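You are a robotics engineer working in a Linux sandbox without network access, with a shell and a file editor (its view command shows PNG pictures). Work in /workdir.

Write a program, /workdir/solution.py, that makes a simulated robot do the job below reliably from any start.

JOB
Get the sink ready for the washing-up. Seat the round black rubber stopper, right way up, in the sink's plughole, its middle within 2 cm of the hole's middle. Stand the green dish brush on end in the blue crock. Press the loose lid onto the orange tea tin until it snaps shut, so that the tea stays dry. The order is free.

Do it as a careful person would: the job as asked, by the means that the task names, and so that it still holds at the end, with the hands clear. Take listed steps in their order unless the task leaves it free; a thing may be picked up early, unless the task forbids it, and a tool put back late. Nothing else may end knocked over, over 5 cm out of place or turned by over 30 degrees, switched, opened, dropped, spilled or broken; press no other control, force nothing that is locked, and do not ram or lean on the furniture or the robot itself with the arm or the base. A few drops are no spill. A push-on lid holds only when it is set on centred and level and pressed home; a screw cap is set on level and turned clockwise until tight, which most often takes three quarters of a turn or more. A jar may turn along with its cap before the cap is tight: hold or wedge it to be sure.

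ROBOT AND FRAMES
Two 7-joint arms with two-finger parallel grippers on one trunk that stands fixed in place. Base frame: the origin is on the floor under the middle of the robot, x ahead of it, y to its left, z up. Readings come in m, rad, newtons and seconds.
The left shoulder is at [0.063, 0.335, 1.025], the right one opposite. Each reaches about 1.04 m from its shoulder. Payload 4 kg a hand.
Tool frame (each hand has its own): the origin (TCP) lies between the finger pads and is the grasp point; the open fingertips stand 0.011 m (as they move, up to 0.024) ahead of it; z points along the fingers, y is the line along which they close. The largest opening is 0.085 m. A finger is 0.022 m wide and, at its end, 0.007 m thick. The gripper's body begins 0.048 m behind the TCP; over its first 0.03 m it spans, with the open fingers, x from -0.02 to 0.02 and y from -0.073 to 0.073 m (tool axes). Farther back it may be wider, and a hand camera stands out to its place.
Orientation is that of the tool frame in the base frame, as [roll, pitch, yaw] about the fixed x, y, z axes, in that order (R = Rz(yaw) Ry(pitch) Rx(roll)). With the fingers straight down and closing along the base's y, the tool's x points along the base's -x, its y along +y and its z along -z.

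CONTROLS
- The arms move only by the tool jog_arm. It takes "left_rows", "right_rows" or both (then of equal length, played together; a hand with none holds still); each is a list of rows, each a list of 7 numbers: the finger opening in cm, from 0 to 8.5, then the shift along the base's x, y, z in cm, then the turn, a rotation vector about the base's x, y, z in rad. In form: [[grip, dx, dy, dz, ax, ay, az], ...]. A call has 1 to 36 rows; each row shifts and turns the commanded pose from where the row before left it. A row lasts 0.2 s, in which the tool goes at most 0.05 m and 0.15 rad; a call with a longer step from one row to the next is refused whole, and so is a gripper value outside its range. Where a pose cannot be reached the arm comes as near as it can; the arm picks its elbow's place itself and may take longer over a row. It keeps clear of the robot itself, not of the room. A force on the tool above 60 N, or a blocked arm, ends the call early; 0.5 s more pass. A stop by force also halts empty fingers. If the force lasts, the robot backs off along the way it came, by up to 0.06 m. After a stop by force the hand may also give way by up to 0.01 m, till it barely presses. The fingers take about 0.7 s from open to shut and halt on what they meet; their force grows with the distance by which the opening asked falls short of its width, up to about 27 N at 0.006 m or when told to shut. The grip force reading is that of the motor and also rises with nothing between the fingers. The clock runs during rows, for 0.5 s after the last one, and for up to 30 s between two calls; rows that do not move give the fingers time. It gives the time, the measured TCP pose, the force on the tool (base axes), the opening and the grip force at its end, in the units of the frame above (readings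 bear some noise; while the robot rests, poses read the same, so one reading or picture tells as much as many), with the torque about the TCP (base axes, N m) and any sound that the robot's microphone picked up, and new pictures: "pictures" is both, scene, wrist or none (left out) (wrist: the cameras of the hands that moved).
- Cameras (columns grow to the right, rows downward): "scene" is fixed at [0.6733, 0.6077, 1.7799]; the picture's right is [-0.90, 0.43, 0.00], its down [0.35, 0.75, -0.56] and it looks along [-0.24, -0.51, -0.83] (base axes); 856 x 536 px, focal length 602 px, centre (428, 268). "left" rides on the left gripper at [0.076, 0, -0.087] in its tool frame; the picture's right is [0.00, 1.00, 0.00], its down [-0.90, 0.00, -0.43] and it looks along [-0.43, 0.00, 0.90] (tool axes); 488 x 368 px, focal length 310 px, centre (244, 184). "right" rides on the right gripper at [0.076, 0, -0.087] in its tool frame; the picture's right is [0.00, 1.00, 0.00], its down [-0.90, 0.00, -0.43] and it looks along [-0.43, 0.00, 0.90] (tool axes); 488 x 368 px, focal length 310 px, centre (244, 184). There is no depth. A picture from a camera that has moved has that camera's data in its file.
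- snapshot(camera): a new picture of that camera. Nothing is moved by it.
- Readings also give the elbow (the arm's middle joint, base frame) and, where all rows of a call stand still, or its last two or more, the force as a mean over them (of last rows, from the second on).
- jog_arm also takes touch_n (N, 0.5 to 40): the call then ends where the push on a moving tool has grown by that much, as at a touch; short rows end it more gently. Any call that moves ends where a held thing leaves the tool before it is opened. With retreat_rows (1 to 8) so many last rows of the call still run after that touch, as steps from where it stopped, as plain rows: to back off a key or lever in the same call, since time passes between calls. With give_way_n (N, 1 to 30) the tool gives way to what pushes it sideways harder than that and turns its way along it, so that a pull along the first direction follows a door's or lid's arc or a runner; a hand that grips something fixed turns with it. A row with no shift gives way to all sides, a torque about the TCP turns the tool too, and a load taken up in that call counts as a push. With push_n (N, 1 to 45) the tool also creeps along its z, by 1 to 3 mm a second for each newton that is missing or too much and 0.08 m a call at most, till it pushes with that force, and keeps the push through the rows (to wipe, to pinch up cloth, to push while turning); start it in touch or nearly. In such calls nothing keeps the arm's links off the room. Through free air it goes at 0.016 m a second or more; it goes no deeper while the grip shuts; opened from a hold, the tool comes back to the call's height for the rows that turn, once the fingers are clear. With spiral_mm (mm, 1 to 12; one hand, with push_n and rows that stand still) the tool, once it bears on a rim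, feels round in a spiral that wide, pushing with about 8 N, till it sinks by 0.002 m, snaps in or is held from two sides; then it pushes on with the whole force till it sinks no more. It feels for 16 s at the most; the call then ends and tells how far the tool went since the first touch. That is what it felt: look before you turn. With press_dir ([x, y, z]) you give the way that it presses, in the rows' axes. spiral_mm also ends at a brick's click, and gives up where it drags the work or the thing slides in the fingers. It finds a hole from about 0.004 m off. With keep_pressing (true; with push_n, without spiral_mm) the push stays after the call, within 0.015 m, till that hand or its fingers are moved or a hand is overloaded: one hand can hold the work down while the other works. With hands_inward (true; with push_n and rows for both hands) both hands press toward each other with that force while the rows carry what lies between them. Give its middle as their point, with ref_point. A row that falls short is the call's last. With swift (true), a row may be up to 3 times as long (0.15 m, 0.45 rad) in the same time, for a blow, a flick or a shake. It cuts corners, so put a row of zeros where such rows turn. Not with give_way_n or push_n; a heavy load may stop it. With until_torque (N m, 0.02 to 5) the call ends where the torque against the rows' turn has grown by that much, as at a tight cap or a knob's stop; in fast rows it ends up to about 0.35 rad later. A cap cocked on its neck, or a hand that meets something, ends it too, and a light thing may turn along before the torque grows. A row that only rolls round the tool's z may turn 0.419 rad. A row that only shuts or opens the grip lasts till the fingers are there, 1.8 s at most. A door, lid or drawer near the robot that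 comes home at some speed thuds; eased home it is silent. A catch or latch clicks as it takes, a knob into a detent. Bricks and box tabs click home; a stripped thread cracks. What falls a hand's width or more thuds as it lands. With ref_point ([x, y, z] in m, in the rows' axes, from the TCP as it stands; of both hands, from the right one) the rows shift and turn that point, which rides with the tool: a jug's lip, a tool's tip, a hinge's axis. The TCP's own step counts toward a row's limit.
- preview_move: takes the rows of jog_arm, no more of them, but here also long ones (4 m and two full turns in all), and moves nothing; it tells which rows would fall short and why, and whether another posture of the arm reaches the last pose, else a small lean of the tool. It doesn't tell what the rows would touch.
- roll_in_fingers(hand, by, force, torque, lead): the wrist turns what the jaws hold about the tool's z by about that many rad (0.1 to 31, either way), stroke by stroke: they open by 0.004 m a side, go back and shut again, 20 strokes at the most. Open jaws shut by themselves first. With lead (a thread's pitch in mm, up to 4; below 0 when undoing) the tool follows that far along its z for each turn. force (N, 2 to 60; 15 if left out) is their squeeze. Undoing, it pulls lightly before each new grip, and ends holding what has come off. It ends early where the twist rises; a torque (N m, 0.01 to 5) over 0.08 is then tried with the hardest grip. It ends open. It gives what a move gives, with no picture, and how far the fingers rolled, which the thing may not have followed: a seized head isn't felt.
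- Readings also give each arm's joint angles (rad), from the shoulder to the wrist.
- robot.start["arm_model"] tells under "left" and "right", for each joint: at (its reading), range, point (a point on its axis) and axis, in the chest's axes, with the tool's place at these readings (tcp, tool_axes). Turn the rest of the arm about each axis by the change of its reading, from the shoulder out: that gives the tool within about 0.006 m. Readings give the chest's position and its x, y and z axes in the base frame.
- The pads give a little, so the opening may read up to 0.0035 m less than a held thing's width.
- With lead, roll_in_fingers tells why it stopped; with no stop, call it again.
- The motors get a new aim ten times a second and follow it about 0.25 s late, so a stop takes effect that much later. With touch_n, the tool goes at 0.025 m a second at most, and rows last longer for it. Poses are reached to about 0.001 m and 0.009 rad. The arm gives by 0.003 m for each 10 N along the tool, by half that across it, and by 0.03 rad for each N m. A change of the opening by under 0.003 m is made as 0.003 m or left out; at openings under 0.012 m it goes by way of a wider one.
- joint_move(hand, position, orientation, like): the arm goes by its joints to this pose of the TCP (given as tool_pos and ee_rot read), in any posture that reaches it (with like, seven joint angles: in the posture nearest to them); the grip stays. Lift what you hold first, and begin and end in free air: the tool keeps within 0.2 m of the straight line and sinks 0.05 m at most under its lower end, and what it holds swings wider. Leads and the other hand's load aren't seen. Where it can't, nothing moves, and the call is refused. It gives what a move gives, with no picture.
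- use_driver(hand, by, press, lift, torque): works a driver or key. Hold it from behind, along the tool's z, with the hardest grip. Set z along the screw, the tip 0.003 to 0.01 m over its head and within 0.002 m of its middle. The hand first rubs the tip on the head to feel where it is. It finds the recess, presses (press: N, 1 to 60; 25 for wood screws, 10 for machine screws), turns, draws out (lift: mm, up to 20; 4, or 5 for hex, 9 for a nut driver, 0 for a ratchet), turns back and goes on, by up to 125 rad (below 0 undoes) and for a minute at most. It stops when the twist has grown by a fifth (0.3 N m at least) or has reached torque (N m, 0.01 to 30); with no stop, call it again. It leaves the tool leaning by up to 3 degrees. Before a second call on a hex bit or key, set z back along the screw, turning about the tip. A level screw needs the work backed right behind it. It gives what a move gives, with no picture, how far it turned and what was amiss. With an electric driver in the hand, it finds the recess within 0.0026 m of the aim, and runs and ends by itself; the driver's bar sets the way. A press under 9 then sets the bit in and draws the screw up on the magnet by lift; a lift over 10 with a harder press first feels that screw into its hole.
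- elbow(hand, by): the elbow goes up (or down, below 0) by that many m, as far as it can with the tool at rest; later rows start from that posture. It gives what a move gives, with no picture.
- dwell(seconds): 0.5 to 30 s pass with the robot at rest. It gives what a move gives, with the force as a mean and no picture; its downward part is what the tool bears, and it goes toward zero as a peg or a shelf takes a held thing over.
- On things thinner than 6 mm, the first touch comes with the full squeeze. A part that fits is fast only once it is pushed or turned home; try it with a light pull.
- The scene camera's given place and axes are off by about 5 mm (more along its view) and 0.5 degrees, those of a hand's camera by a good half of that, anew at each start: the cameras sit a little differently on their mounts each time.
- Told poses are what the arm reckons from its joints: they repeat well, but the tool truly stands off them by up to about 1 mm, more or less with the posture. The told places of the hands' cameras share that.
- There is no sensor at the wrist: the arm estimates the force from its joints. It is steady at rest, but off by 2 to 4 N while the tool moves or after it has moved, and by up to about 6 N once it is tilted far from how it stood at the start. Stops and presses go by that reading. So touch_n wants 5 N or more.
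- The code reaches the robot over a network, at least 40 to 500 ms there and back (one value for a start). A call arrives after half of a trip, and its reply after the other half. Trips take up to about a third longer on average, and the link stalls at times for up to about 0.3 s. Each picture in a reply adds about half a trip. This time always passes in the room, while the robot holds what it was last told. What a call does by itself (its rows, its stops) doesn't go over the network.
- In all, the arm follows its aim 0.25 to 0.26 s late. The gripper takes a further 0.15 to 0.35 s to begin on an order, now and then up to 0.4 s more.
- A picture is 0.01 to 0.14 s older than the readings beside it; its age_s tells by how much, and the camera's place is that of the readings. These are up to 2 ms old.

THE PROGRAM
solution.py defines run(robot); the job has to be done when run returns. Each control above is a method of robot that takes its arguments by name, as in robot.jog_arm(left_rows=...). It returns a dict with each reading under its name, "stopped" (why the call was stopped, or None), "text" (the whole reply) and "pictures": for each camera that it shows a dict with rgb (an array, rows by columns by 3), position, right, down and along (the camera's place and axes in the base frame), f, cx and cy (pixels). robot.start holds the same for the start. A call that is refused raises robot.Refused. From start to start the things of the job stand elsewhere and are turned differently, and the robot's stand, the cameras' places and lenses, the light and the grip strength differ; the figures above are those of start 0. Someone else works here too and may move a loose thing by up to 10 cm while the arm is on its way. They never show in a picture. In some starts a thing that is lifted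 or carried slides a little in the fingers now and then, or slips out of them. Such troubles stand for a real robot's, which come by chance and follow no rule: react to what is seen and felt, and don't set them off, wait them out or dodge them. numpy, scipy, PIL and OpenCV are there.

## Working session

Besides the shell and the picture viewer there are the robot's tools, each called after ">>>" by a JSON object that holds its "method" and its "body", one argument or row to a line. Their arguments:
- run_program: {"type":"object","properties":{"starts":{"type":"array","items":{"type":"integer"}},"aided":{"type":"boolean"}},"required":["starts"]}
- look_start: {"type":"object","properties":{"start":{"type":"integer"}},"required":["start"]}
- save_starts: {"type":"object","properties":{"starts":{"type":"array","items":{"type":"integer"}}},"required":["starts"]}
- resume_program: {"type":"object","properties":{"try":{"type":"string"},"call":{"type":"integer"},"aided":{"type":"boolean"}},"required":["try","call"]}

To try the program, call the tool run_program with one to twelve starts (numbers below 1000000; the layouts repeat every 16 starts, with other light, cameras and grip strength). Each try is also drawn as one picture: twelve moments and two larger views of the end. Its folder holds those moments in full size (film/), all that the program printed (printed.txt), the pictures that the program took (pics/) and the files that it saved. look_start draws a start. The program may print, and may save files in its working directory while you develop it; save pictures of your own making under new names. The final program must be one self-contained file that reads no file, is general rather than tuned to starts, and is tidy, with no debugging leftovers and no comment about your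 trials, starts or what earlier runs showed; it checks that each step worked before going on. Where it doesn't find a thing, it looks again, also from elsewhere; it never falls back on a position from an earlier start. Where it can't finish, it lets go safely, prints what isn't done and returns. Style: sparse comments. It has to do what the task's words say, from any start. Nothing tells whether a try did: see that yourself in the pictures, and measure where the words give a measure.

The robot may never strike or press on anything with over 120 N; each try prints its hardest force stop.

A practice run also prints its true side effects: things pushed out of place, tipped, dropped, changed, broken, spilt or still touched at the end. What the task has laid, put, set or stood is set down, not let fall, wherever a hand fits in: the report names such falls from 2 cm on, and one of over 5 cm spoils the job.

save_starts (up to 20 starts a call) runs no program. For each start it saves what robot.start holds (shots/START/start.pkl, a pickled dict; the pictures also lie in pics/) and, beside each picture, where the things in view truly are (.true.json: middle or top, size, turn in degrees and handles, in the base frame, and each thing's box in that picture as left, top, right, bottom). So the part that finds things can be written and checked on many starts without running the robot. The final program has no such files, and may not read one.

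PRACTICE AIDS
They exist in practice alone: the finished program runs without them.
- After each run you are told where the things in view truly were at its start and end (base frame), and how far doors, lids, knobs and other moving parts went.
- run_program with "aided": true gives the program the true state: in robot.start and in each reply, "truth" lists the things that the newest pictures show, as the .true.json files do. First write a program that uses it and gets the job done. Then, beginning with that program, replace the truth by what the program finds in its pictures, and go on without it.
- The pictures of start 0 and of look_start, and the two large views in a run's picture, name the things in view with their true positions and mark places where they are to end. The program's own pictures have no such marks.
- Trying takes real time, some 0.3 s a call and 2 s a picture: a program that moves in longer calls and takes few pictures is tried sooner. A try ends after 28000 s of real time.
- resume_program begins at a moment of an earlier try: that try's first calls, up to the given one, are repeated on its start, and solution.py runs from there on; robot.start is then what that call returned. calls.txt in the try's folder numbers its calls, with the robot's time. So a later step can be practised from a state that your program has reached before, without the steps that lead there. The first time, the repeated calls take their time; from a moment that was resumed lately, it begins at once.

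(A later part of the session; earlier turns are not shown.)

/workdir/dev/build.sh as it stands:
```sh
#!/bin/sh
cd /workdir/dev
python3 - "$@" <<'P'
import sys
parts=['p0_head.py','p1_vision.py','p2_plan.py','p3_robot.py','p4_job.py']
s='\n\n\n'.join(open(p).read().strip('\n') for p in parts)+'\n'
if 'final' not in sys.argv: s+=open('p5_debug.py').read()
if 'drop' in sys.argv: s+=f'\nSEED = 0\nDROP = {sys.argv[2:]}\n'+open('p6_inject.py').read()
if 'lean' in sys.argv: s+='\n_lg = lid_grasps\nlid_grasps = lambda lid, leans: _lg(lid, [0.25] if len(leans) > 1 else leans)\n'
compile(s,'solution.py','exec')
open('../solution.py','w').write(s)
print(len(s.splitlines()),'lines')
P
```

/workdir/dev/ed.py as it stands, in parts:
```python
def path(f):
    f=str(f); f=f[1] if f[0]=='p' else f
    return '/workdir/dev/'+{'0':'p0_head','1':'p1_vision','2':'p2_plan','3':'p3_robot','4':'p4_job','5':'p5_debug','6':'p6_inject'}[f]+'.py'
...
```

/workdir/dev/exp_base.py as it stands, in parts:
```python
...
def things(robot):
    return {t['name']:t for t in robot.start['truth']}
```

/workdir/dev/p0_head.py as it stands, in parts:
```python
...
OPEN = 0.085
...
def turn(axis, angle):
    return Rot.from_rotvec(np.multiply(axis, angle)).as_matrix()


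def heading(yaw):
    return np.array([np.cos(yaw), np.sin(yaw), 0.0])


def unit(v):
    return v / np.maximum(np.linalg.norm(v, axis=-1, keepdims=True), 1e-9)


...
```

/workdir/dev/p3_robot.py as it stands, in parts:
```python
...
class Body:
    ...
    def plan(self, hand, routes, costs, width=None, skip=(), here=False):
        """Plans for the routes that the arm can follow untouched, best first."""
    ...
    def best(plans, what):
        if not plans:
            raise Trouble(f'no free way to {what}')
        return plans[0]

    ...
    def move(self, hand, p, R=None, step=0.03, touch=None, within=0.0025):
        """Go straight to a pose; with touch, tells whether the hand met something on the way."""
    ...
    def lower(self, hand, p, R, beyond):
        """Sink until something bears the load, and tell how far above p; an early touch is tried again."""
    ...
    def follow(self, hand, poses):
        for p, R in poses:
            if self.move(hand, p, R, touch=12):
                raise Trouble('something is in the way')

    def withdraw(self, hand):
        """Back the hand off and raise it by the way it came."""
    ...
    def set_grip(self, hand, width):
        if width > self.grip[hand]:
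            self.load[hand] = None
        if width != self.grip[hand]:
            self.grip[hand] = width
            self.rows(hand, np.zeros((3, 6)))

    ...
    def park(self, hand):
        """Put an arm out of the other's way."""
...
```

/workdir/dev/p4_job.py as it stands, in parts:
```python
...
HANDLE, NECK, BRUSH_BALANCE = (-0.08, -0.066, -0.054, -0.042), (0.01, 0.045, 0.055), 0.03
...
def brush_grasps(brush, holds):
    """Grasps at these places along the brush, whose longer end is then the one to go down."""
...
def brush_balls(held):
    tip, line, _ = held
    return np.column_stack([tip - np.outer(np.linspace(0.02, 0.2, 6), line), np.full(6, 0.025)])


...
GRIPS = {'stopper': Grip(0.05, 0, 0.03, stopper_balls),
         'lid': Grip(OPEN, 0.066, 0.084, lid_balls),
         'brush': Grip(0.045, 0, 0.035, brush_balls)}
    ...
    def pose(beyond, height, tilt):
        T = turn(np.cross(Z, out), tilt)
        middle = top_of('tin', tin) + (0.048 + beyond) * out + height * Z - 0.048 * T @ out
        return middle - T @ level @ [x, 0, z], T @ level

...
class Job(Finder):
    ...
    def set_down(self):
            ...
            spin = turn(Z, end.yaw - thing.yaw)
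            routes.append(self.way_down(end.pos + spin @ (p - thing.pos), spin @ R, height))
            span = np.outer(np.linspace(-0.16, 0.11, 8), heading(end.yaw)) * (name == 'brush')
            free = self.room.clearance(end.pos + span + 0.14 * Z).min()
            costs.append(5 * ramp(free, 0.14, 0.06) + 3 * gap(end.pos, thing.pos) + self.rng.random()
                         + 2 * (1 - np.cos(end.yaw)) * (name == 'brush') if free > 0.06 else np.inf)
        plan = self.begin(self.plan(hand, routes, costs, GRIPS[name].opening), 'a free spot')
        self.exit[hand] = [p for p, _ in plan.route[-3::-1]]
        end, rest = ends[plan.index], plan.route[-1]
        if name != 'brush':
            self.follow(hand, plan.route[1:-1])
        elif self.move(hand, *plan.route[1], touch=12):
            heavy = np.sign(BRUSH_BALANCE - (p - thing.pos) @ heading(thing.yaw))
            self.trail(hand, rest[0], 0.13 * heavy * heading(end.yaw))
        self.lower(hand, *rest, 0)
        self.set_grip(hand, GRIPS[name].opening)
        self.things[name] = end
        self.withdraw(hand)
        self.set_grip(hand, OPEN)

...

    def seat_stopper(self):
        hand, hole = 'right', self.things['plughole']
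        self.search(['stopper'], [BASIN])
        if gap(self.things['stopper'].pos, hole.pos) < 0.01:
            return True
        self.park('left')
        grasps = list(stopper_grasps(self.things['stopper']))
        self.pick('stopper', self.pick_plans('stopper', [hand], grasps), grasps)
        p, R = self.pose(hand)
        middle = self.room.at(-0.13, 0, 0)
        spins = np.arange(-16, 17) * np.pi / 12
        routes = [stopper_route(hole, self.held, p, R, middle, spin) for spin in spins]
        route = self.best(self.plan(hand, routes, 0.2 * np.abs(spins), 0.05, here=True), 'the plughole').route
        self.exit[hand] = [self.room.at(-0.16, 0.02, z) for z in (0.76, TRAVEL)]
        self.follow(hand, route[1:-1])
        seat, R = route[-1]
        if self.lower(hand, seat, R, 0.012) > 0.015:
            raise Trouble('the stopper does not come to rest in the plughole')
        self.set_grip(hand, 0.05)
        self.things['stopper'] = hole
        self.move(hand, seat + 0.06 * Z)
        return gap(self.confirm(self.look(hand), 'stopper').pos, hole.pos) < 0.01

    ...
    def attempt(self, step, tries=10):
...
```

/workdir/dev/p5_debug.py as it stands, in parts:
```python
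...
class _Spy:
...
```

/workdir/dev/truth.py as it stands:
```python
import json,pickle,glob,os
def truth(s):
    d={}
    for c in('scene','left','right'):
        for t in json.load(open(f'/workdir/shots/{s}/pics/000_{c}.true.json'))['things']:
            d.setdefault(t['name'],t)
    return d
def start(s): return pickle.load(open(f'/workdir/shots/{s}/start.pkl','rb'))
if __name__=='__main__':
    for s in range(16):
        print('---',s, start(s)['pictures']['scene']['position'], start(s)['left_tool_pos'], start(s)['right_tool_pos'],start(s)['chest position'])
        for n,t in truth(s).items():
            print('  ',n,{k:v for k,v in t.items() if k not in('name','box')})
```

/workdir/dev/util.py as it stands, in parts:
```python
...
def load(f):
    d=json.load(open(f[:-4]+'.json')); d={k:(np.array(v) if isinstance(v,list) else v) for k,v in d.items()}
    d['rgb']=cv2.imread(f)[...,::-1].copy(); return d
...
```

```bash
cd /workdir; cat dev/p2_plan.py; ls runs | tail -30; ls runs/020_start107; sed -n 70,125p runs/020_start107/calls.txt | cut -c1-200
```

```text
# ---------------------------------------------------------------- planning

def finger_tip(width):
    return 0.0242 - 0.013 * (width / OPEN) ** 2.8


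def hand_balls(width):
    """Balls (x, y, z, radius) that cover the hand; the first PADS of them are the finger pads."""
    tip, half = finger_tip(width), width / 2
    balls = [(x, s * (half + 0.004), tip - back, 0.005)
             for s in (-1, 1) for x in (-0.0065, 0.0065) for back in (0.005, 0.016, 0.028)]
    balls += [(x, s * (half + 0.02), tip - 0.048, 0.016) for s in (-1, 1) for x in (-0.007, 0.007)]
    balls += [(0, s * (half / 2 + 0.038), tip / 2 - 0.068, 0.02) for s in (-1, 1)]
    balls += [(0, s * 0.056, -0.082, 0.021) for s in (-1, 1)]
    balls += [(0, 0, -0.085, 0.04), (0, 0, -0.12, 0.045), (-0.04, 0, -0.125, 0.03), (0.082, 0, -0.1, 0.033),
              (0.06, 0.025, -0.165, 0.036), (0.06, -0.025, -0.165, 0.036), (0, 0, -0.16, 0.052),
              (0, 0, -0.2, 0.052), (0, 0, -0.24, 0.056), (0, 0, -0.28, 0.062)]
    return np.array(balls)


PADS = 12


def placed(balls, p, R):
    return np.column_stack([p + balls[:, :3] @ R.T, balls[:, 3]])


def to_box(points, half):
    out = np.abs(points) - half
    return np.linalg.norm(np.maximum(out, 0), axis=-1) + np.minimum(out.max(-1), 0)


def to_segment(points, a, b):
    a, span = np.array(a), np.subtract(b, a)
    share = np.clip((points - a) @ span / (span @ span), 0, 1)
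    return np.linalg.norm(points - a - share[..., None] * span, axis=-1)


class Room:
    """The sink unit, laid out from its plughole, and the things found on it."""

    def __init__(self):
        self.things = {}
        self.standing = False

    def at(self, x, y, z):
        return np.array([x, y, z]) + self.things['plughole'].pos * [1, 1, 0]

    def region(self, floor):
        corners = ((-0.31, -0.23), (0.06, 0.23)) if floor == BASIN else ((-0.39, -0.3), (0.29, 1.08))
        return [self.at(*c, 0)[:2] for c in corners]

    def furniture(self, points):
        robot = np.minimum(to_segment(points, (0, 0, 0.7), (0, 0, 1.6)) - 0.05,
                           np.linalg.norm(points - [0, 0, 1.65], axis=-1) - 0.17)
        if 'plughole' not in self.things:
            return np.minimum.reduce([robot, 0.6 - points[..., 0], points[..., 1] + 0.6, points[..., 2] - COUNTER])
        local = points - self.at(0, 0, 0)
        x, y, z = np.moveaxis(local, -1, 0)
        inside = (0.07 - to_box(local[..., :2] - [-0.125, -0.002], [0.13, 0.178])
                  - 0.012 * np.clip((COUNTER - z) / (COUNTER - BASIN), 0, 1))
        over = np.hypot(inside, np.maximum(z - COUNTER, 0))
        return np.minimum.reduce([
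            robot, np.where(inside > 0, np.minimum(over, z - BASIN), z - COUNTER),
            np.where(z > COUNTER + 0.08, 0.275, 0.287) - x,
            to_box(local - [0.2, -0.83, 1.5], [0.67, 0.5, 1.5]),
            to_box(local - [0.25, -0.03, 1.01], [0.09, 0.17, 0.09]),
            to_segment(local, (0.245, 0.048, 1.13), (0.02, -0.02, 1.13)) - 0.045])

    def clearance(self, points, skip=()):
        """Distance from each point to the furniture and to the things not named in skip."""
        nearest = self.furniture(points)
        for name, thing in self.things.items():
            if name in skip or name == 'plughole':
                continue
            local = (points - thing.pos) @ turn(Z, thing.yaw)
            if name == 'brush':
                found = np.linalg.norm(local - [0.085, 0, 0.02], axis=-1) - 0.024
                if 'handle' not in skip:
                    found = np.minimum(found, to_segment(local, (-0.1, 0, 0.008), (0.06, 0, 0.03)) - 0.012)
            else:
                half, corner, top = SHAPES[name]
                top += 0.075 * (name == 'crock' and self.standing) + 0.03 * (name == 'stopper')
                side = to_box(local[..., :2], half - corner) - corner - 0.005
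                if name == 'crock' and not self.standing:
                    side = np.maximum(side, -0.012 - side)
                found = to_box(np.stack([np.maximum(side, 0), local[..., 2]], -1), [0, top])
            nearest = np.minimum(nearest, found)
        return nearest


class Arm:
    """Kinematics of one arm, for many postures at once."""

    def __init__(self, model, chest):
        self.rest = np.array(model['at'])
        self.low, self.high = np.array(model['range']).T
        self.point = np.array(model['point']) + chest
        self.axis = unit(np.array(model['axis']))
        self.tcp = np.array(model['tcp']) + chest
        self.frame = Rot.from_matrix(np.array(model['tool_axes']).T).as_matrix()

    def forward(self, q):
        R, t = np.tile(np.eye(3), (len(q), 1, 1)), np.zeros((len(q), 3))
        points, axes = [], []
        for point, axis, angle in zip(self.point, self.axis, (q - self.rest).T):
            points.append(R @ point + t)
            axes.append(R @ axis)
            R = R @ turn(axis, angle[:, None])
            t = points[-1] - R @ point
        return R @ self.tcp + t, R @ self.frame, np.stack(points, 1), np.stack(axes, 1)

    def solve(self, q, p, R, steps):
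        """The postures nearest to q that reach the poses, and which of them do."""
        for i in range(steps + 1):
            tcp, frame, points, axes = self.forward(q)
            twist = Rot.from_matrix(R @ frame.transpose(0, 2, 1)).as_rotvec()
            error = np.hstack([p - tcp, 0.3 * twist])
            miss = np.linalg.norm(error, axis=1)
            if i == steps or miss.max() < 2e-4:
                return q, miss < 1.5e-3
            J = np.concatenate([np.cross(axes, tcp[:, None] - points), 0.3 * axes], 2)
            dq = (J @ np.linalg.solve(J.transpose(0, 2, 1) @ J + 3e-4 * np.eye(6), error[..., None]))[..., 0]
            q = np.clip(q + dq / np.maximum(1, np.abs(dq).max(1) / 0.5)[:, None], self.low + 0.1, self.high - 0.1)

    def seeds(self, rng, count):
        """Random postures with the elbow up."""
        return rng.uniform([-1, 0.1, -1, 0.6, -2, -0.5, -2.6], [1, 1, 1, 1.9, 2, 1.8, 2.6], (count, 7))

    def balls(self, q, hand):
        """Middles and radii of balls that cover the hand (given in the tool frame) and the links."""
        tcp, frame, points, _ = self.forward(q)
        links = [points[:, a] + (points[:, b] - points[:, a]) * share
                 for a, b in ((1, 3), (3, 5)) for share in (0.2, 0.4, 0.6, 0.8, 1)]
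        middles = np.concatenate([tcp[:, None] + hand[:, :3] @ frame.transpose(0, 2, 1), np.stack(links, 1)], 1)
        return middles, np.r_[hand[:, 3], [0.065] * 4, 0.075, [0.065] * 5]


def dense(routes):
    """Positions (N, K, 3) and frames (N, K, 3, 3) along routes of equally many poses."""
    p, R = (np.array([[pose[i] for pose in route] for route in routes]) for i in (0, 1))
    ps, Rs = [p[:, 0]], [R[:, 0]]
    for k in range(1, p.shape[1]):
        spin = Rot.from_matrix(R[:, k] @ R[:, k - 1].transpose(0, 2, 1)).as_rotvec()
        parts = 1 + int(max(np.linalg.norm(p[:, k] - p[:, k - 1], axis=1).max() / 0.045,
                            np.linalg.norm(spin, axis=1).max() / 0.35))
        for share in np.arange(1, parts + 1) / parts:
            ps.append(p[:, k - 1] + share * (p[:, k] - p[:, k - 1]))
            Rs.append(turn(spin, share) @ R[:, k - 1])
    return np.stack(ps, 1), np.stack(Rs, 1)


019_start78
019_start79
019_start81
019_start82
019_start83
019_start84
019_start85
019_start86
019_start88
019_start89
019_start90
019_start92
020_start100
020_start101
020_start102
020_start103
020_start104
020_start105
020_start106
020_start107
020_start108
020_start109
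020_start110
020_start111
021_start103
021_start106
021_start107
022_start107
023_start107
024_start107
calls.txt
film
film.png
pics
printed.txt
solution.py
70 174.2 s jog_arm
71 176.6 s jog_arm
72 181.2 s joint_move
73 185.6 s joint_move
74 186.0 s snapshot
75 188.6 s joint_move
76 190.7 s joint_move
77 194.3 s joint_move
78 197.1 s joint_move
79 197.5 s snapshot
80 200.5 s jog_arm
81 208.7 s jog_arm
82 209.1 s snapshot
83 210.4 s jog_arm
84 211.5 s jog_arm
85 213.8 s jog_arm
86 215.9 s jog_arm
87 217.4 s jog_arm
88 219.8 s jog_arm
89 221.8 s jog_arm
90 225.5 s joint_move
91 229.2 s joint_move
92 236.1 s jog_arm
93 237.8 s jog_arm
94 239.1 s jog_arm
95 240.6 s jog_arm
96 242.2 s jog_arm
97 244.8 s joint_move
98 252.2 s jog_arm
99 253.8 s jog_arm
100 255.1 s jog_arm
101 256.7 s jog_arm
102 258.3 s jog_arm
103 260.7 s joint_move
104 268.5 s jog_arm
105 270.2 s jog_arm
106 271.4 s jog_arm
107 273.1 s jog_arm
108 274.8 s jog_arm
109 277.1 s joint_move
110 285.0 s jog_arm
111 286.6 s jog_arm
112 287.9 s jog_arm
113 289.6 s jog_arm
114 291.3 s jog_arm
115 293.4 s joint_move
116 301.2 s jog_arm
117 302.9 s jog_arm
118 304.2 s jog_arm
119 305.9 s jog_arm
120 307.5 s jog_arm
121 309.8 s joint_move
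122 317.6 s jog_arm
123 319.3 s jog_arm
124 320.5 s jog_arm
125 322.2 s jog_arm
```

```bash
cd /workdir; cat runs/020_start107/printed.txt | head -20; ls runs/024_start107 runs/023_start107 runs/022_start107 runs/021_start107; cat runs/023_start107/printed.txt | cut -c1-400 | head -40; cat runs/022_start107/printed.txt | cut -c1-400 | head -40; cat solution.py | head -40
```

```text
Trying again: something is in the way
Trying again: something is in the way
Trying again: something is in the way
Trying again: something is in the way
Trying again: something is in the way
Trying again: something is in the way
Trying again: something is in the way
Trying again: something is in the way
Trying again: something is in the way
Trying again: something is in the way
Not done: standing the brush in the crock
runs/021_start107:
calls.txt
film
film.png
log.txt
pics
printed.txt
solution.py
views.pkl

runs/022_start107:
calls.txt
film
film.png
pics
printed.txt
solution.py

runs/023_start107:
calls.txt
film
film.png
pics
printed.txt
solution.py

runs/024_start107:
calls.txt
film
film.png
pics
printed.txt
solution.py
Traceback (most recent call last):
  File "solution.py", line 3, in run
    print(o['left_tool_pos'], o['left_ee_rot'], o['left_width'], [(t['centre'], t['yaw'], t['tilt']) for t in o['truth'] if 'brush' in t['name']])
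          ~^^^^^^^^^^^^^^^^^
KeyError: 'left_tool_pos'
{'stopped': "stopped in row 6 (left hand): the force on the tool changed by as much as was asked; the commanded pose now lies on the row's line, as far along as the tool got", 'text': "time_s: 236.1\nleft_tool_pos: [0.6023, 0.086, 0.9438]\nleft_ee_rot: [3.141, -0.358, -2.29]\nleft_contact_force: [-1.6, 0.6, 0.7]\nleft_moment: [0.12, -0.32, 0.13]\nleft_width: 0.0195\nleft_gripper_force: 44.7\nleft_
[{'name': 'dish brush', 'centre': [0.587, 0.07, 0.933], 'size': [0.22, 0.05, 0.039], 'yaw': -132.0, 'tilt': 108, 'foot_top_z': [0.822, 1.044], 'handles': [[0.595, 0.078, 0.99]]}]
def run(robot):
    o = robot.snapshot(camera='scene')
    print(o['left_tool_pos'], o['left_ee_rot'], o['left_width'], [(t['centre'], t['yaw'], t['tilt']) for t in o['truth'] if 'brush' in t['name']])
```

View /workdir/runs/020_start107/film.png

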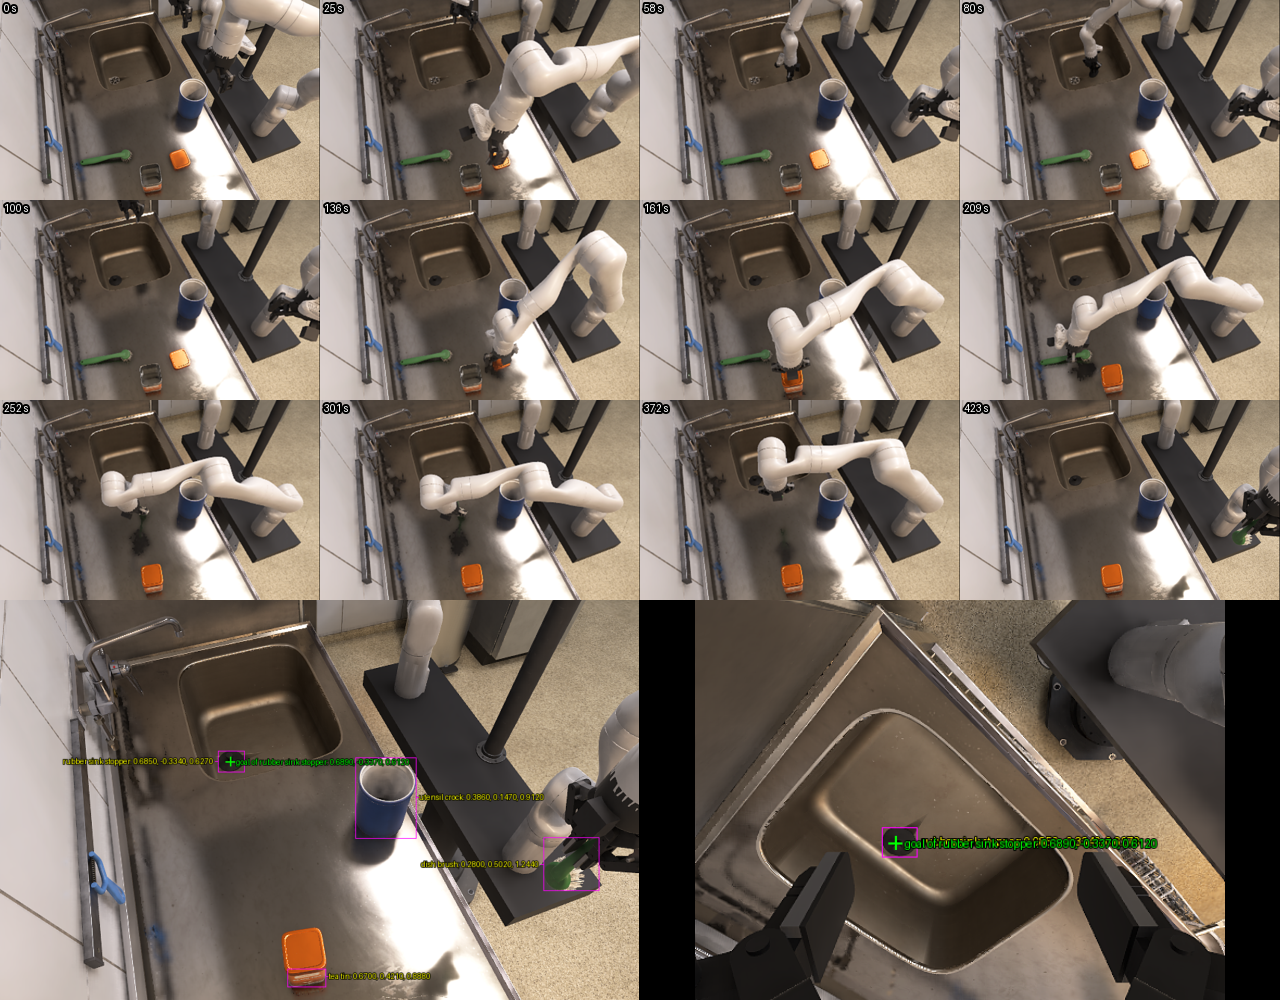

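```bash
cd /workdir; cat > dev/p7_resume.py <<'E'

def run(robot):
    import pickle
    spy = _Spy(robot)
    now = robot.start
    S = pickle.load(open('/workdir/shots/107/start.pkl', 'rb'))
    spy.start = S
    job = Job(spy)
    job.now = now
    job.first_views = []
    job.doubtful.clear()
    T = lambda x, y, z, yaw=0: Thing(np.array([x, y, z]), np.radians(yaw), 1.0)
    job.things.update(plughole=T(0.689, -0.337, BASIN), stopper=T(0.689, -0.337, BASIN), crock=T(0.386, 0.147, COUNTER),
                      tin=T(0.670, 0.421, COUNTER, TINYAW), lid=T(0.670, 0.421, LID_SEAT, TINYAW))
    brush = T(0.824, 0.264, COUNTER, 169)
    grasps = list(brush_grasps(brush, HANDLE + NECK))
    g = min(grasps, key=lambda g: np.linalg.norm(g.p - [0.8147, 0.2645, 0.8599]) + np.linalg.norm(g.held[0] - [0.1045, 0, 0.0605]))
    _p('grasp', g.p, g.held, now['left_tool_pos'], now['left_ee_rot'])
    job.grip['left'] = 0
    job.held, job.load['left'] = g.held, brush_balls(g.held)
    job.source = 'brush', brush, g.p, g.R
    print(job.attempt(job.stand_brush))
    for hand in HANDS:
        job.park(hand)
    _pickle.dump(_views, open('views.pkl', 'wb'))
E
python3 - <<'E'
import sys; sys.path.insert(0,'/workdir/dev')
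from truth import *
print(truth(107)['tea tin'], truth(107)['dish brush'])
E
cat dev/sm.sh; cat dev/sb.sh
```

```text
{'name': 'tea tin', 'centre': [0.673, 0.417, 0.888], 'size': [0.074, 0.074, 0.113], 'yaw': 170.0, 'tilt': 0, 'foot_top_z': [0.832, 0.945], 'box': [375, 438, 434, 516]} {'name': 'dish brush', 'centre': [0.824, 0.264, 0.851], 'size': [0.22, 0.05, 0.039], 'yaw': 169.0, 'tilt': 0, 'foot_top_z': [0.832, 0.871], 'handles': [[0.881, 0.254, 0.845]], 'box': [214, 401, 355, 443]}
#!/bin/sh
# summary of troubles in a run batch
for d in /workdir/runs/$1*; do echo "== ${d##*/} snap:$(grep -c ' snap ' $d/log.txt)"; grep -E "REFUSED|SLID|(seat_stopper|close_tin|stand_brush|set_down|survey) (TROUBLE|\(False)" $d/log.txt | cut -c1-${2:-130} | head -${3:-8}; done
#!/bin/sh
for d in /workdir/runs/$1*; do echo "${d##*_} snap:$(grep -c ' snap ' $d/log.txt) $(grep 'picked brush' $d/log.txt | cut -d' ' -f4-6 | tr -d '[] ' | tr '\n' ' ') held $(grep 'held_brush' $d/log.txt | tail -1 | cut -d' ' -f3-5 | tr -d '[]( ') tilt $(grep 'T dish brush' $d/log.txt | tail -2 | awk '{print $NF}' | tr '\n' ' ')"; grep -E "REFUSED|SLID" $d/log.txt | cut -c1-110 | head -5; done
```

```bash
cd /workdir; sh dev/build.sh; (echo; echo "TINYAW = 170"; cat dev/p7_resume.py) >> solution.py; python3 -m py_compile solution.py && echo ok
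```

```text
1455 lines
ok
```

>>> {"method": "resume_program", "body": {
  "try": "020_start107",
  "call": 89,
  "aided": true
}}

```text
start 107: the program ran to its end; ended at 470 s after 95 calls; force stops 0; side effects: none; picture: runs/026_start107/film.png
truly, at the start (base frame, m): rubber sink stopper middle [0.47, -0.22, 0.627], turned -90.0 degrees; sink's plughole top [0.689, -0.337, 0.612], turned -90.0 degrees; dish brush middle [0.824, 0.264, 0.851], turned 169.0 degrees; utensil crock middle [0.386, 0.147, 0.912], turned 45.0 degrees; tea tin middle [0.673, 0.417, 0.888], turned 170.0 degrees; lid middle [0.53, 0.37, 0.841], turned -90.0 degrees
truly, at the end (base frame, m): rubber sink stopper middle [0.685, -0.334, 0.627], turned 166.0 degrees; sink's plughole top [0.689, -0.337, 0.612], turned -90.0 degrees; dish brush middle [0.385, 0.115, 0.941], turned 93.0 degrees; utensil crock middle [0.386, 0.147, 0.912], turned 45.0 degrees; tea tin middle [0.67, 0.421, 0.888], turned 170.0 degrees
True
```

```bash
cd /workdir; cat runs/026_start107/log.txt | cut -c1-220; cat runs/026_start107/printed.txt
```

```text
[0] grasp [0.81330297 0.26607929 0.85922724] [[ 1.04501491e-01 -3.13868327e-17  6.04593958e-02]
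 [ 8.74915538e-01 -4.50377299e-16  4.84275543e-01]
 [ 0.00000000e+00  0.00000000e+00  0.00000000e+00]] [0.7472, 0.2654, 1.0767] [3.14, -0.347, -0.198]
[0] plan ('left', 840, 882, (2.62)) 1.1s
[1]    T dish brush [0.699, 0.18, 1.042] -52.0 106
[2]    T dish brush [0.613, 0.115, 1.053] -99.0 111
[2] begin ('a free spot', 'left', (2.62), [0.618, 0.139, 1.077], [-0.07, -0.34, -0.94], '') 0.0s
[3]    T dish brush [0.638, 0.114, 0.932] -99.0 112
[3]    stop jog_arm stopped in row 5 (left hand): the force on the tool changed by as much None [0.6435, 0.1386, 0.9558] [-1.8, 0.9, 1.7]
[3] plan ('left', 1, 1, (0.06)) 0.0s
[4]    T dish brush [0.638, 0.115, 0.952] -99.0 112
[5]    T dish brush [0.662, 0.242, 0.952] -99.0 112
[6]    T dish brush [0.664, 0.238, 0.932] -100.0 112
[6]    stop jog_arm stopped in row 2 (left hand): the force on the tool changed by as much None [0.6697, 0.2623, 0.9557] [-2.0, 1.1, 0.5]
[7]    T dish brush [0.658, 0.2, 0.932] -98.0 111
[8]    T dish brush [0.65, 0.157, 0.932] -98.0 111
[9]    T dish brush [0.642, 0.115, 0.932] -98.0 111
[10]    stop jog_arm stopped in row 1 (left hand): the force on the tool changed by as much None [0.6464, 0.1386, 0.9563] [-1.4, 1.9, 0.8]
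[11]    stop jog_arm stopped in row 1 (left hand): the force on the tool changed by as much None [0.6456, 0.1382, 0.9559] [-1.9, 1.1, 1.3]
[12]    stop jog_arm stopped in row 1 (left hand): the force on the tool changed by as much None [0.6456, 0.138, 0.9559] [-1.2, 1.4, 1.1]
[12] lower 0.0967 0.0s
[14]    T dish brush [0.667, 0.193, 0.852] -107.0 176
[15]    T dish brush [0.68, 0.214, 0.844] -104.0 165
[17] begin ('a place to look from', 'left', (0.31), [0.649, 0.162, 1.077], [0.0, -0.28, -0.96], '') 0.0s
[18]   match brush 0.832 1.0 [0.678, 0.213] ([-2.4, -1.1], (-2.4))
[20] begin ('a resting place', 'left', (0.56), [0.3, 0.5, 1.25], [0.0, 0.0, -1.0], '') 0.0s
[20] plan ('left', 64, 217, (2.52)) 0.2s
[20] plan ('right', 64, 0, None) 0.0s
[20] plan ('left', 112, 443, (2.48)) 0.4s
[20] plan ('right', 112, 23, (3.99)) 0.1s
[22] begin ('the brush', 'left', (2.48), [0.647, 0.29, 1.077], [0.0, 0.0, -1.0], '') 0.0s
[23] brush_in_place True 0.0s
[26] brush_in_place True 0.0s
[31] set_grip ('left', 0, 0.0254, [0.7, 0.2894, 0.8572], 44.7) 0.0s
[32]    T dish brush [0.679, 0.214, 0.868] -104.0 165
[32] picked brush [[188.0, 0.0, 15.9], [1000.0, 0.0, 0.0], [0.0, 0.0, -11.0]]
[32] plan ('left', 840, 1044, (1.51)) 1.1s
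[33]    T dish brush [0.679, 0.214, 0.899] -104.0 165
[34]    T dish brush [0.624, 0.215, 1.064] -104.0 165
[35]    T dish brush [0.599, 0.214, 1.064] -44.0 165
[35] begin ('a free spot', 'left', (1.51), [0.544, 0.271, 1.077], [0.0, 0.0, -1.0], '') 0.0s
[36]    T dish brush [0.599, 0.214, 0.889] -44.0 166
[37]    T dish brush [0.599, 0.214, 0.844] -44.0 165
[37] lower inf 0.0s
[42] begin ('a place to look from', 'left', (0.12), [0.599, 0.262, 1.077], [0.0, -0.28, -0.96], '') 0.0s
[43]   match brush 0.832 1.0 [0.597, 0.216] ([-3.5, 0.9], (-1.9))
[44] begin ('a resting place', 'left', (0.54), [0.3, 0.5, 1.25], [0.0, 0.0, -1.0], '') 0.0s
[44] plan ('left', 64, 350, (2.12)) 0.3s
[44] plan ('right', 64, 0, None) 0.0s
[48] begin ('the brush', 'left', (5.01), [0.532, 0.282, 1.077], [0.14, -0.14, -0.98], '') 0.0s
[49] brush_in_place True 0.0s
[52] brush_in_place True 0.0s
[56] set_grip ('left', 0, 0.0254, [0.5389, 0.2755, 0.8583], 44.1) 0.0s
[57]    T dish brush [0.599, 0.214, 0.869] -44.0 165
[57] picked brush [[-184.3, 0.0, 55.3], [-980.1, 0.0, 198.7], [-2.2, 0.0, -10.8]]
[58]    T dish brush [0.598, 0.214, 0.899] -44.0 165
[59]    T dish brush [0.592, 0.223, 1.064] -44.0 165
[60]    T dish brush [0.714, 0.341, 1.123] -65.0 151
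[61]    T dish brush [0.771, 0.343, 1.231] -87.0 119
[62] REFUSED left [-0.3, 0.22, -0.23, 1.57, 0.65, 0.14, -1.8] [-0.51, 0.19, -0.42, 1.64, 1.18, -0.42, -1.67] [0.724, 0.294, 1.351] other 0.546 [0, 30, 30] own 0.205
[63]    T dish brush [0.671, 0.404, 1.144] -103.0 131
[64]    T dish brush [0.552, 0.378, 1.101] -141.0 144
[65]    T dish brush [0.47, 0.31, 1.117] -179.0 143
[66]    T dish brush [0.419, 0.216, 1.104] 144.0 134
[67]    T dish brush [0.386, 0.119, 1.142] 96.0 111
[67] begin ('the crock', 'left', (2.52), [0.386, 0.115, 1.229], [-0.0, -0.92, -0.39], '') 0.4s
[69] REFUSED right [-0.33, -0.46, 0.24, 1.06, -0.27, 1.91, -1.64] [-0.33, -0.92, 0.2, 0.92, -0.54, 1.88, -1.53] [0.024, -0.228, 1.522] other 0.488 [0, 30, 9] own 0.166
[70] REFUSED right [-0.33, -0.46, 0.24, 1.06, -0.27, 1.91, -1.64] [-0.25, -0.92, 0.01, 0.82, -0.3, 1.88, -1.37] [0.007, -0.23, 1.531] other 0.488 [0, 30, 9] own 0.166
[72] REFUSED right [0.36, -0.67, -0.76, 0.94, 0.78, 1.98, -1.92] [-0.21, -1.27, -0.22, 0.84, -0.07, 1.67, -0.91] [-0.155, -0.168, 1.521] other 0.465 [7, 12, 34] own 0.136
[73] REFUSED right [0.36, -0.67, -0.76, 0.94, 0.78, 1.98, -1.92] [0.2, -1.03, -0.96, 0.99, 0.44, 1.74, -1.72] [-0.11, -0.136, 1.459] other 0.419 [7, 0, 34] own 0.136
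[74] REFUSED right [0.36, -0.67, -0.76, 0.94, 0.78, 1.98, -1.92] [0.15, -0.9, -1.12, 0.71, 0.81, 1.78, -1.66] [-0.134, -0.169, 1.576] other 0.488 [7, 0, 34] own 0.136
[75] REFUSED right [0.36, -0.67, -0.76, 0.94, 0.78, 1.98, -1.92] [0.25, -0.86, -1.22, 0.9, 0.64, 1.91, -1.08] [-0.105, -0.141, 1.46] other 0.407 [7, 0, 34] own 0.136
[78] begin ('a place to look from', 'right', (3.07), [0.032, 0.146, 1.245], [0.95, 0.0, -0.31], [0.1, 0.3, -0.8, -0.0, 0.8, -0.1, -0.5]) 3.0s
[79] held_brush ([-185.5, 0.0, 56.2], [-0.98, 0.0, 0.2]) 0.0s
[79]   match crock 0.832 0.86 [0.384, 0.147] ([-1.6, -0.2], '')
[79] plan ('left', 15, 15, (2.11)) 0.0s
[81]    T dish brush [0.384, 0.119, 0.942] 93.0 112
[81]    stop jog_arm stopped in row 8 (left hand): the force on the tool changed by as much None [0.384, 0.114, 1.0295] [-4.2, 2.6, 0.9]
[81] lower -0.0059 0.0s
[82]   match crock 0.832 0.62 [0.387, 0.148] ([0.9, 1.1], '')
[83]    T dish brush [0.385, 0.115, 0.941] 93.0 114
[87] stand_brush (True, 443.2) 12.2s
[90] begin ('a resting place', 'left', (0.63), [0.3, 0.5, 1.25], [0.0, 0.0, -1.0], '') 0.0s
[95] begin ('a resting place', 'right', (0.7), [0.3, -0.5, 1.25], [0.0, 0.0, -1.0], '') 1.1s
True
```

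View /workdir/runs/026_start107/film.png

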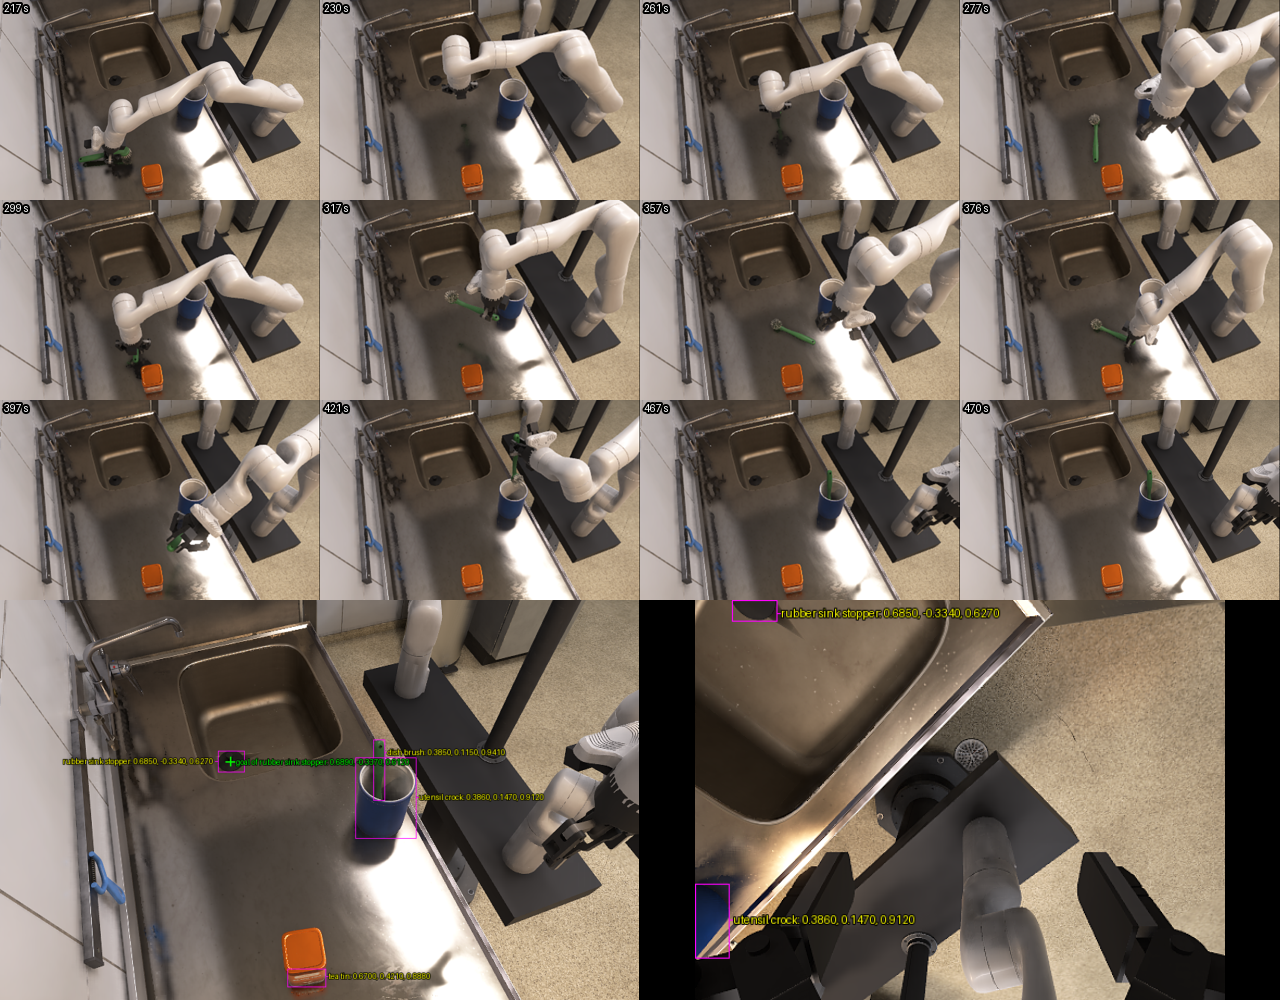

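```bash
cd /workdir/dev; cat ed.py; python3 - <<'E'
p='/workdir/dev/p4_job.py'
s=open(p).read()
a=s.index("        end, rest = ends[plan.index], plan.route[-1]\n")
b=s.index("    def seat_stopper(self):")
new='''        self.things[name] = end = ends[plan.index]
        if name == 'brush':
            along = (p - thing.pos) @ heading(thing.yaw)
            self.lay_brush(hand, plan.route, (0.11 * np.sign(BRUSH_BALANCE - along) - along) * heading(end.yaw))
        else:
            self.follow(hand, plan.route[1:-1])
            self.lower(hand, *plan.route[-1], 0)
        self.set_grip(hand, GRIPS[name].opening)
        self.withdraw(hand)
        self.set_grip(hand, OPEN)

    def lay_brush(self, hand, route, heavy):
        """If the heavy end has swung down, lean the hand to raise it and let the counter do the rest."""
        place, R = route[-1]
        self.move(hand, *route[1], touch=12)
        rise = self.lower(hand, place, R, 0)
        if 0.015 < rise < np.inf:
            p = self.pose(hand)[0] + 0.01 * Z
            leans = np.linspace(0, np.arcsin(min(rise / np.linalg.norm(heavy), 1)), 12)
            frames = turn(np.cross(unit(heavy), Z), leans[:, None]) @ R
            routes = [[(p, R), (p, frame), (place + 0.01 * Z, frame)] for frame in frames]
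            plans = self.plan(hand, routes, -5 * leans, GRIPS['brush'].opening, here=True)
            route = self.best(plans, 'lay the brush flat').route
            self.follow(hand, route[:2])
            self.move(hand, *route[2], touch=15)

'''
new=new.replace("        self.things[name] = end = ends[plan.index]\n","        end = ends[plan.index]\n").replace("        self.set_grip(hand, GRIPS[name].opening)\n        self.withdraw(hand)\n","        self.set_grip(hand, GRIPS[name].opening)\n        self.things[name] = end\n        self.withdraw(hand)\n")
s=s[:a]+new+s[b:]
s=s.replace("self.best(plans, 'lay the brush flat')","self.best(plans, 'the counter')")
open(p,'w').write(s)
E
cd /workdir; sh dev/build.sh; (echo; echo "TINYAW = 170"; cat dev/p7_resume.py) >> solution.py; python3 -m py_compile solution.py && echo ok; grep -n "def set_down" -A 52 dev/p4_job.py
```

```text
def path(f):
    f=str(f); f=f[1] if f[0]=='p' else f
    return '/workdir/dev/'+{'0':'p0_head','1':'p1_vision','2':'p2_plan','3':'p3_robot','4':'p4_job','5':'p5_debug','6':'p6_inject'}[f]+'.py'
def sub(f,a,b,n=1):
    f=path(f); s=open(f).read(); assert a in s,(f,a); open(f,'w').write(s.replace(a,b,n))
def cut(f,a,b,new):
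    f=path(f); s=open(f).read(); i=s.index(a); j=s.index(b,i+1) if b else len(s); open(f,'w').write(s[:i]+new+s[j:])
1460 lines
ok
275:    def set_down(self):
276-        """Lay a thing that is still held on a free spot, the way it lay."""
277-        hand, (name, thing, p, R) = self.holder(), self.source
278-        if name == 'stopper':
279-            spots = product((-0.2, -0.16), (-0.06, 0.06), [BASIN])
280-        else:
281-            spots = product(np.arange(-0.24, 0.1, 0.05), np.arange(0.4, 0.9, 0.05), [COUNTER])
282-        ends = [thing._replace(pos=self.room.at(*spot), yaw=thing.yaw + spin)
283-                for spot, spin in product(spots, np.arange(12) * np.pi / 6)]
284-        height = TRAVEL + max(self.overhang(hand, R) - 0.05, 0)
285-        routes, costs = [], []
286-        for end in ends:
287-            spin = turn(Z, end.yaw - thing.yaw)
288-            routes.append(self.way_down(end.pos + spin @ (p - thing.pos), spin @ R, height))
289-            span = np.outer(np.linspace(-0.16, 0.11, 8), heading(end.yaw)) * (name == 'brush')
290-            free = self.room.clearance(end.pos + span + 0.14 * Z).min()
291-            costs.append(5 * ramp(free, 0.14, 0.06) + 3 * gap(end.pos, thing.pos) + self.rng.random()
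292-                         + 2 * (1 - np.cos(end.yaw)) * (name == 'brush') if free > 0.06 else np.inf)
293-        plan = self.begin(self.plan(hand, routes, costs, GRIPS[name].opening), 'a free spot')
294-        self.exit[hand] = [p for p, _ in plan.route[-3::-1]]
295-        end = ends[plan.index]
296-        if name == 'brush':
297-            along = (p - thing.pos) @ heading(thing.yaw)
298-            self.lay_brush(hand, plan.route, (0.11 * np.sign(BRUSH_BALANCE - along) - along) * heading(end.yaw))
299-        else:
300-            self.follow(hand, plan.route[1:-1])
301-            self.lower(hand, *plan.route[-1], 0)
302-        self.set_grip(hand, GRIPS[name].opening)
303-        self.things[name] = end
304-        self.withdraw(hand)
305-        self.set_grip(hand, OPEN)
306-
307-    def lay_brush(self, hand, route, heavy):
308-        """If the heavy end has swung down, lean the hand to raise it and let the counter do the rest."""
309-        place, R = route[-1]
310-        self.move(hand, *route[1], touch=12)
311-        rise = self.lower(hand, place, R, 0)
312-        if 0.015 < rise < np.inf:
313-            p = self.pose(hand)[0] + 0.01 * Z
314-            leans = np.linspace(0, np.arcsin(min(rise / np.linalg.norm(heavy), 1)), 12)
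315-            frames = turn(np.cross(unit(heavy), Z), leans[:, None]) @ R
316-            routes = [[(p, R), (p, frame), (place + 0.01 * Z, frame)] for frame in frames]
317-            plans = self.plan(hand, routes, -5 * leans, GRIPS['brush'].opening, here=True)
318-            route = self.best(plans, 'the counter').route
319-            self.follow(hand, route[:2])
320-            self.move(hand, *route[2], touch=15)
321-
322-    def seat_stopper(self):
323-        hand, hole = 'right', self.things['plughole']
324-        self.search(['stopper'], [BASIN])
325-        if gap(self.things['stopper'].pos, hole.pos) < 0.01:
326-            return True
327-        self.park('left')
```

>>> {"method": "resume_program", "body": {
  "try": "020_start107",
  "call": 89,
  "aided": true
}}

```text
start 107: the program ran to its end; ended at 595 s after 150 calls; force stops 0; side effects: none; picture: runs/027_start107/film.png
truly, at the start (base frame, m): rubber sink stopper middle [0.47, -0.22, 0.627], turned -90.0 degrees; sink's plughole top [0.689, -0.337, 0.612], turned -90.0 degrees; dish brush middle [0.824, 0.264, 0.851], turned 169.0 degrees; utensil crock middle [0.386, 0.147, 0.912], turned 45.0 degrees; tea tin middle [0.673, 0.417, 0.888], turned 170.0 degrees; lid middle [0.53, 0.37, 0.841], turned -90.0 degrees
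truly, at the end (base frame, m): rubber sink stopper middle [0.685, -0.334, 0.627], turned 166.0 degrees; sink's plughole top [0.689, -0.337, 0.612], turned -90.0 degrees; dish brush middle [0.384, 0.114, 0.942], turned 68.0 degrees; utensil crock middle [0.386, 0.147, 0.912], turned 45.0 degrees; tea tin middle [0.67, 0.421, 0.888], turned 170.0 degrees
Trying again: something is in the way
Trying again: something is in the way
Trying again: something is in the way
Trying again: something is in the way
Trying again: something is in the way
Trying again: something is in the way
Trying again: something is in the way
Trying again: it slipped out of the fingers
True
```

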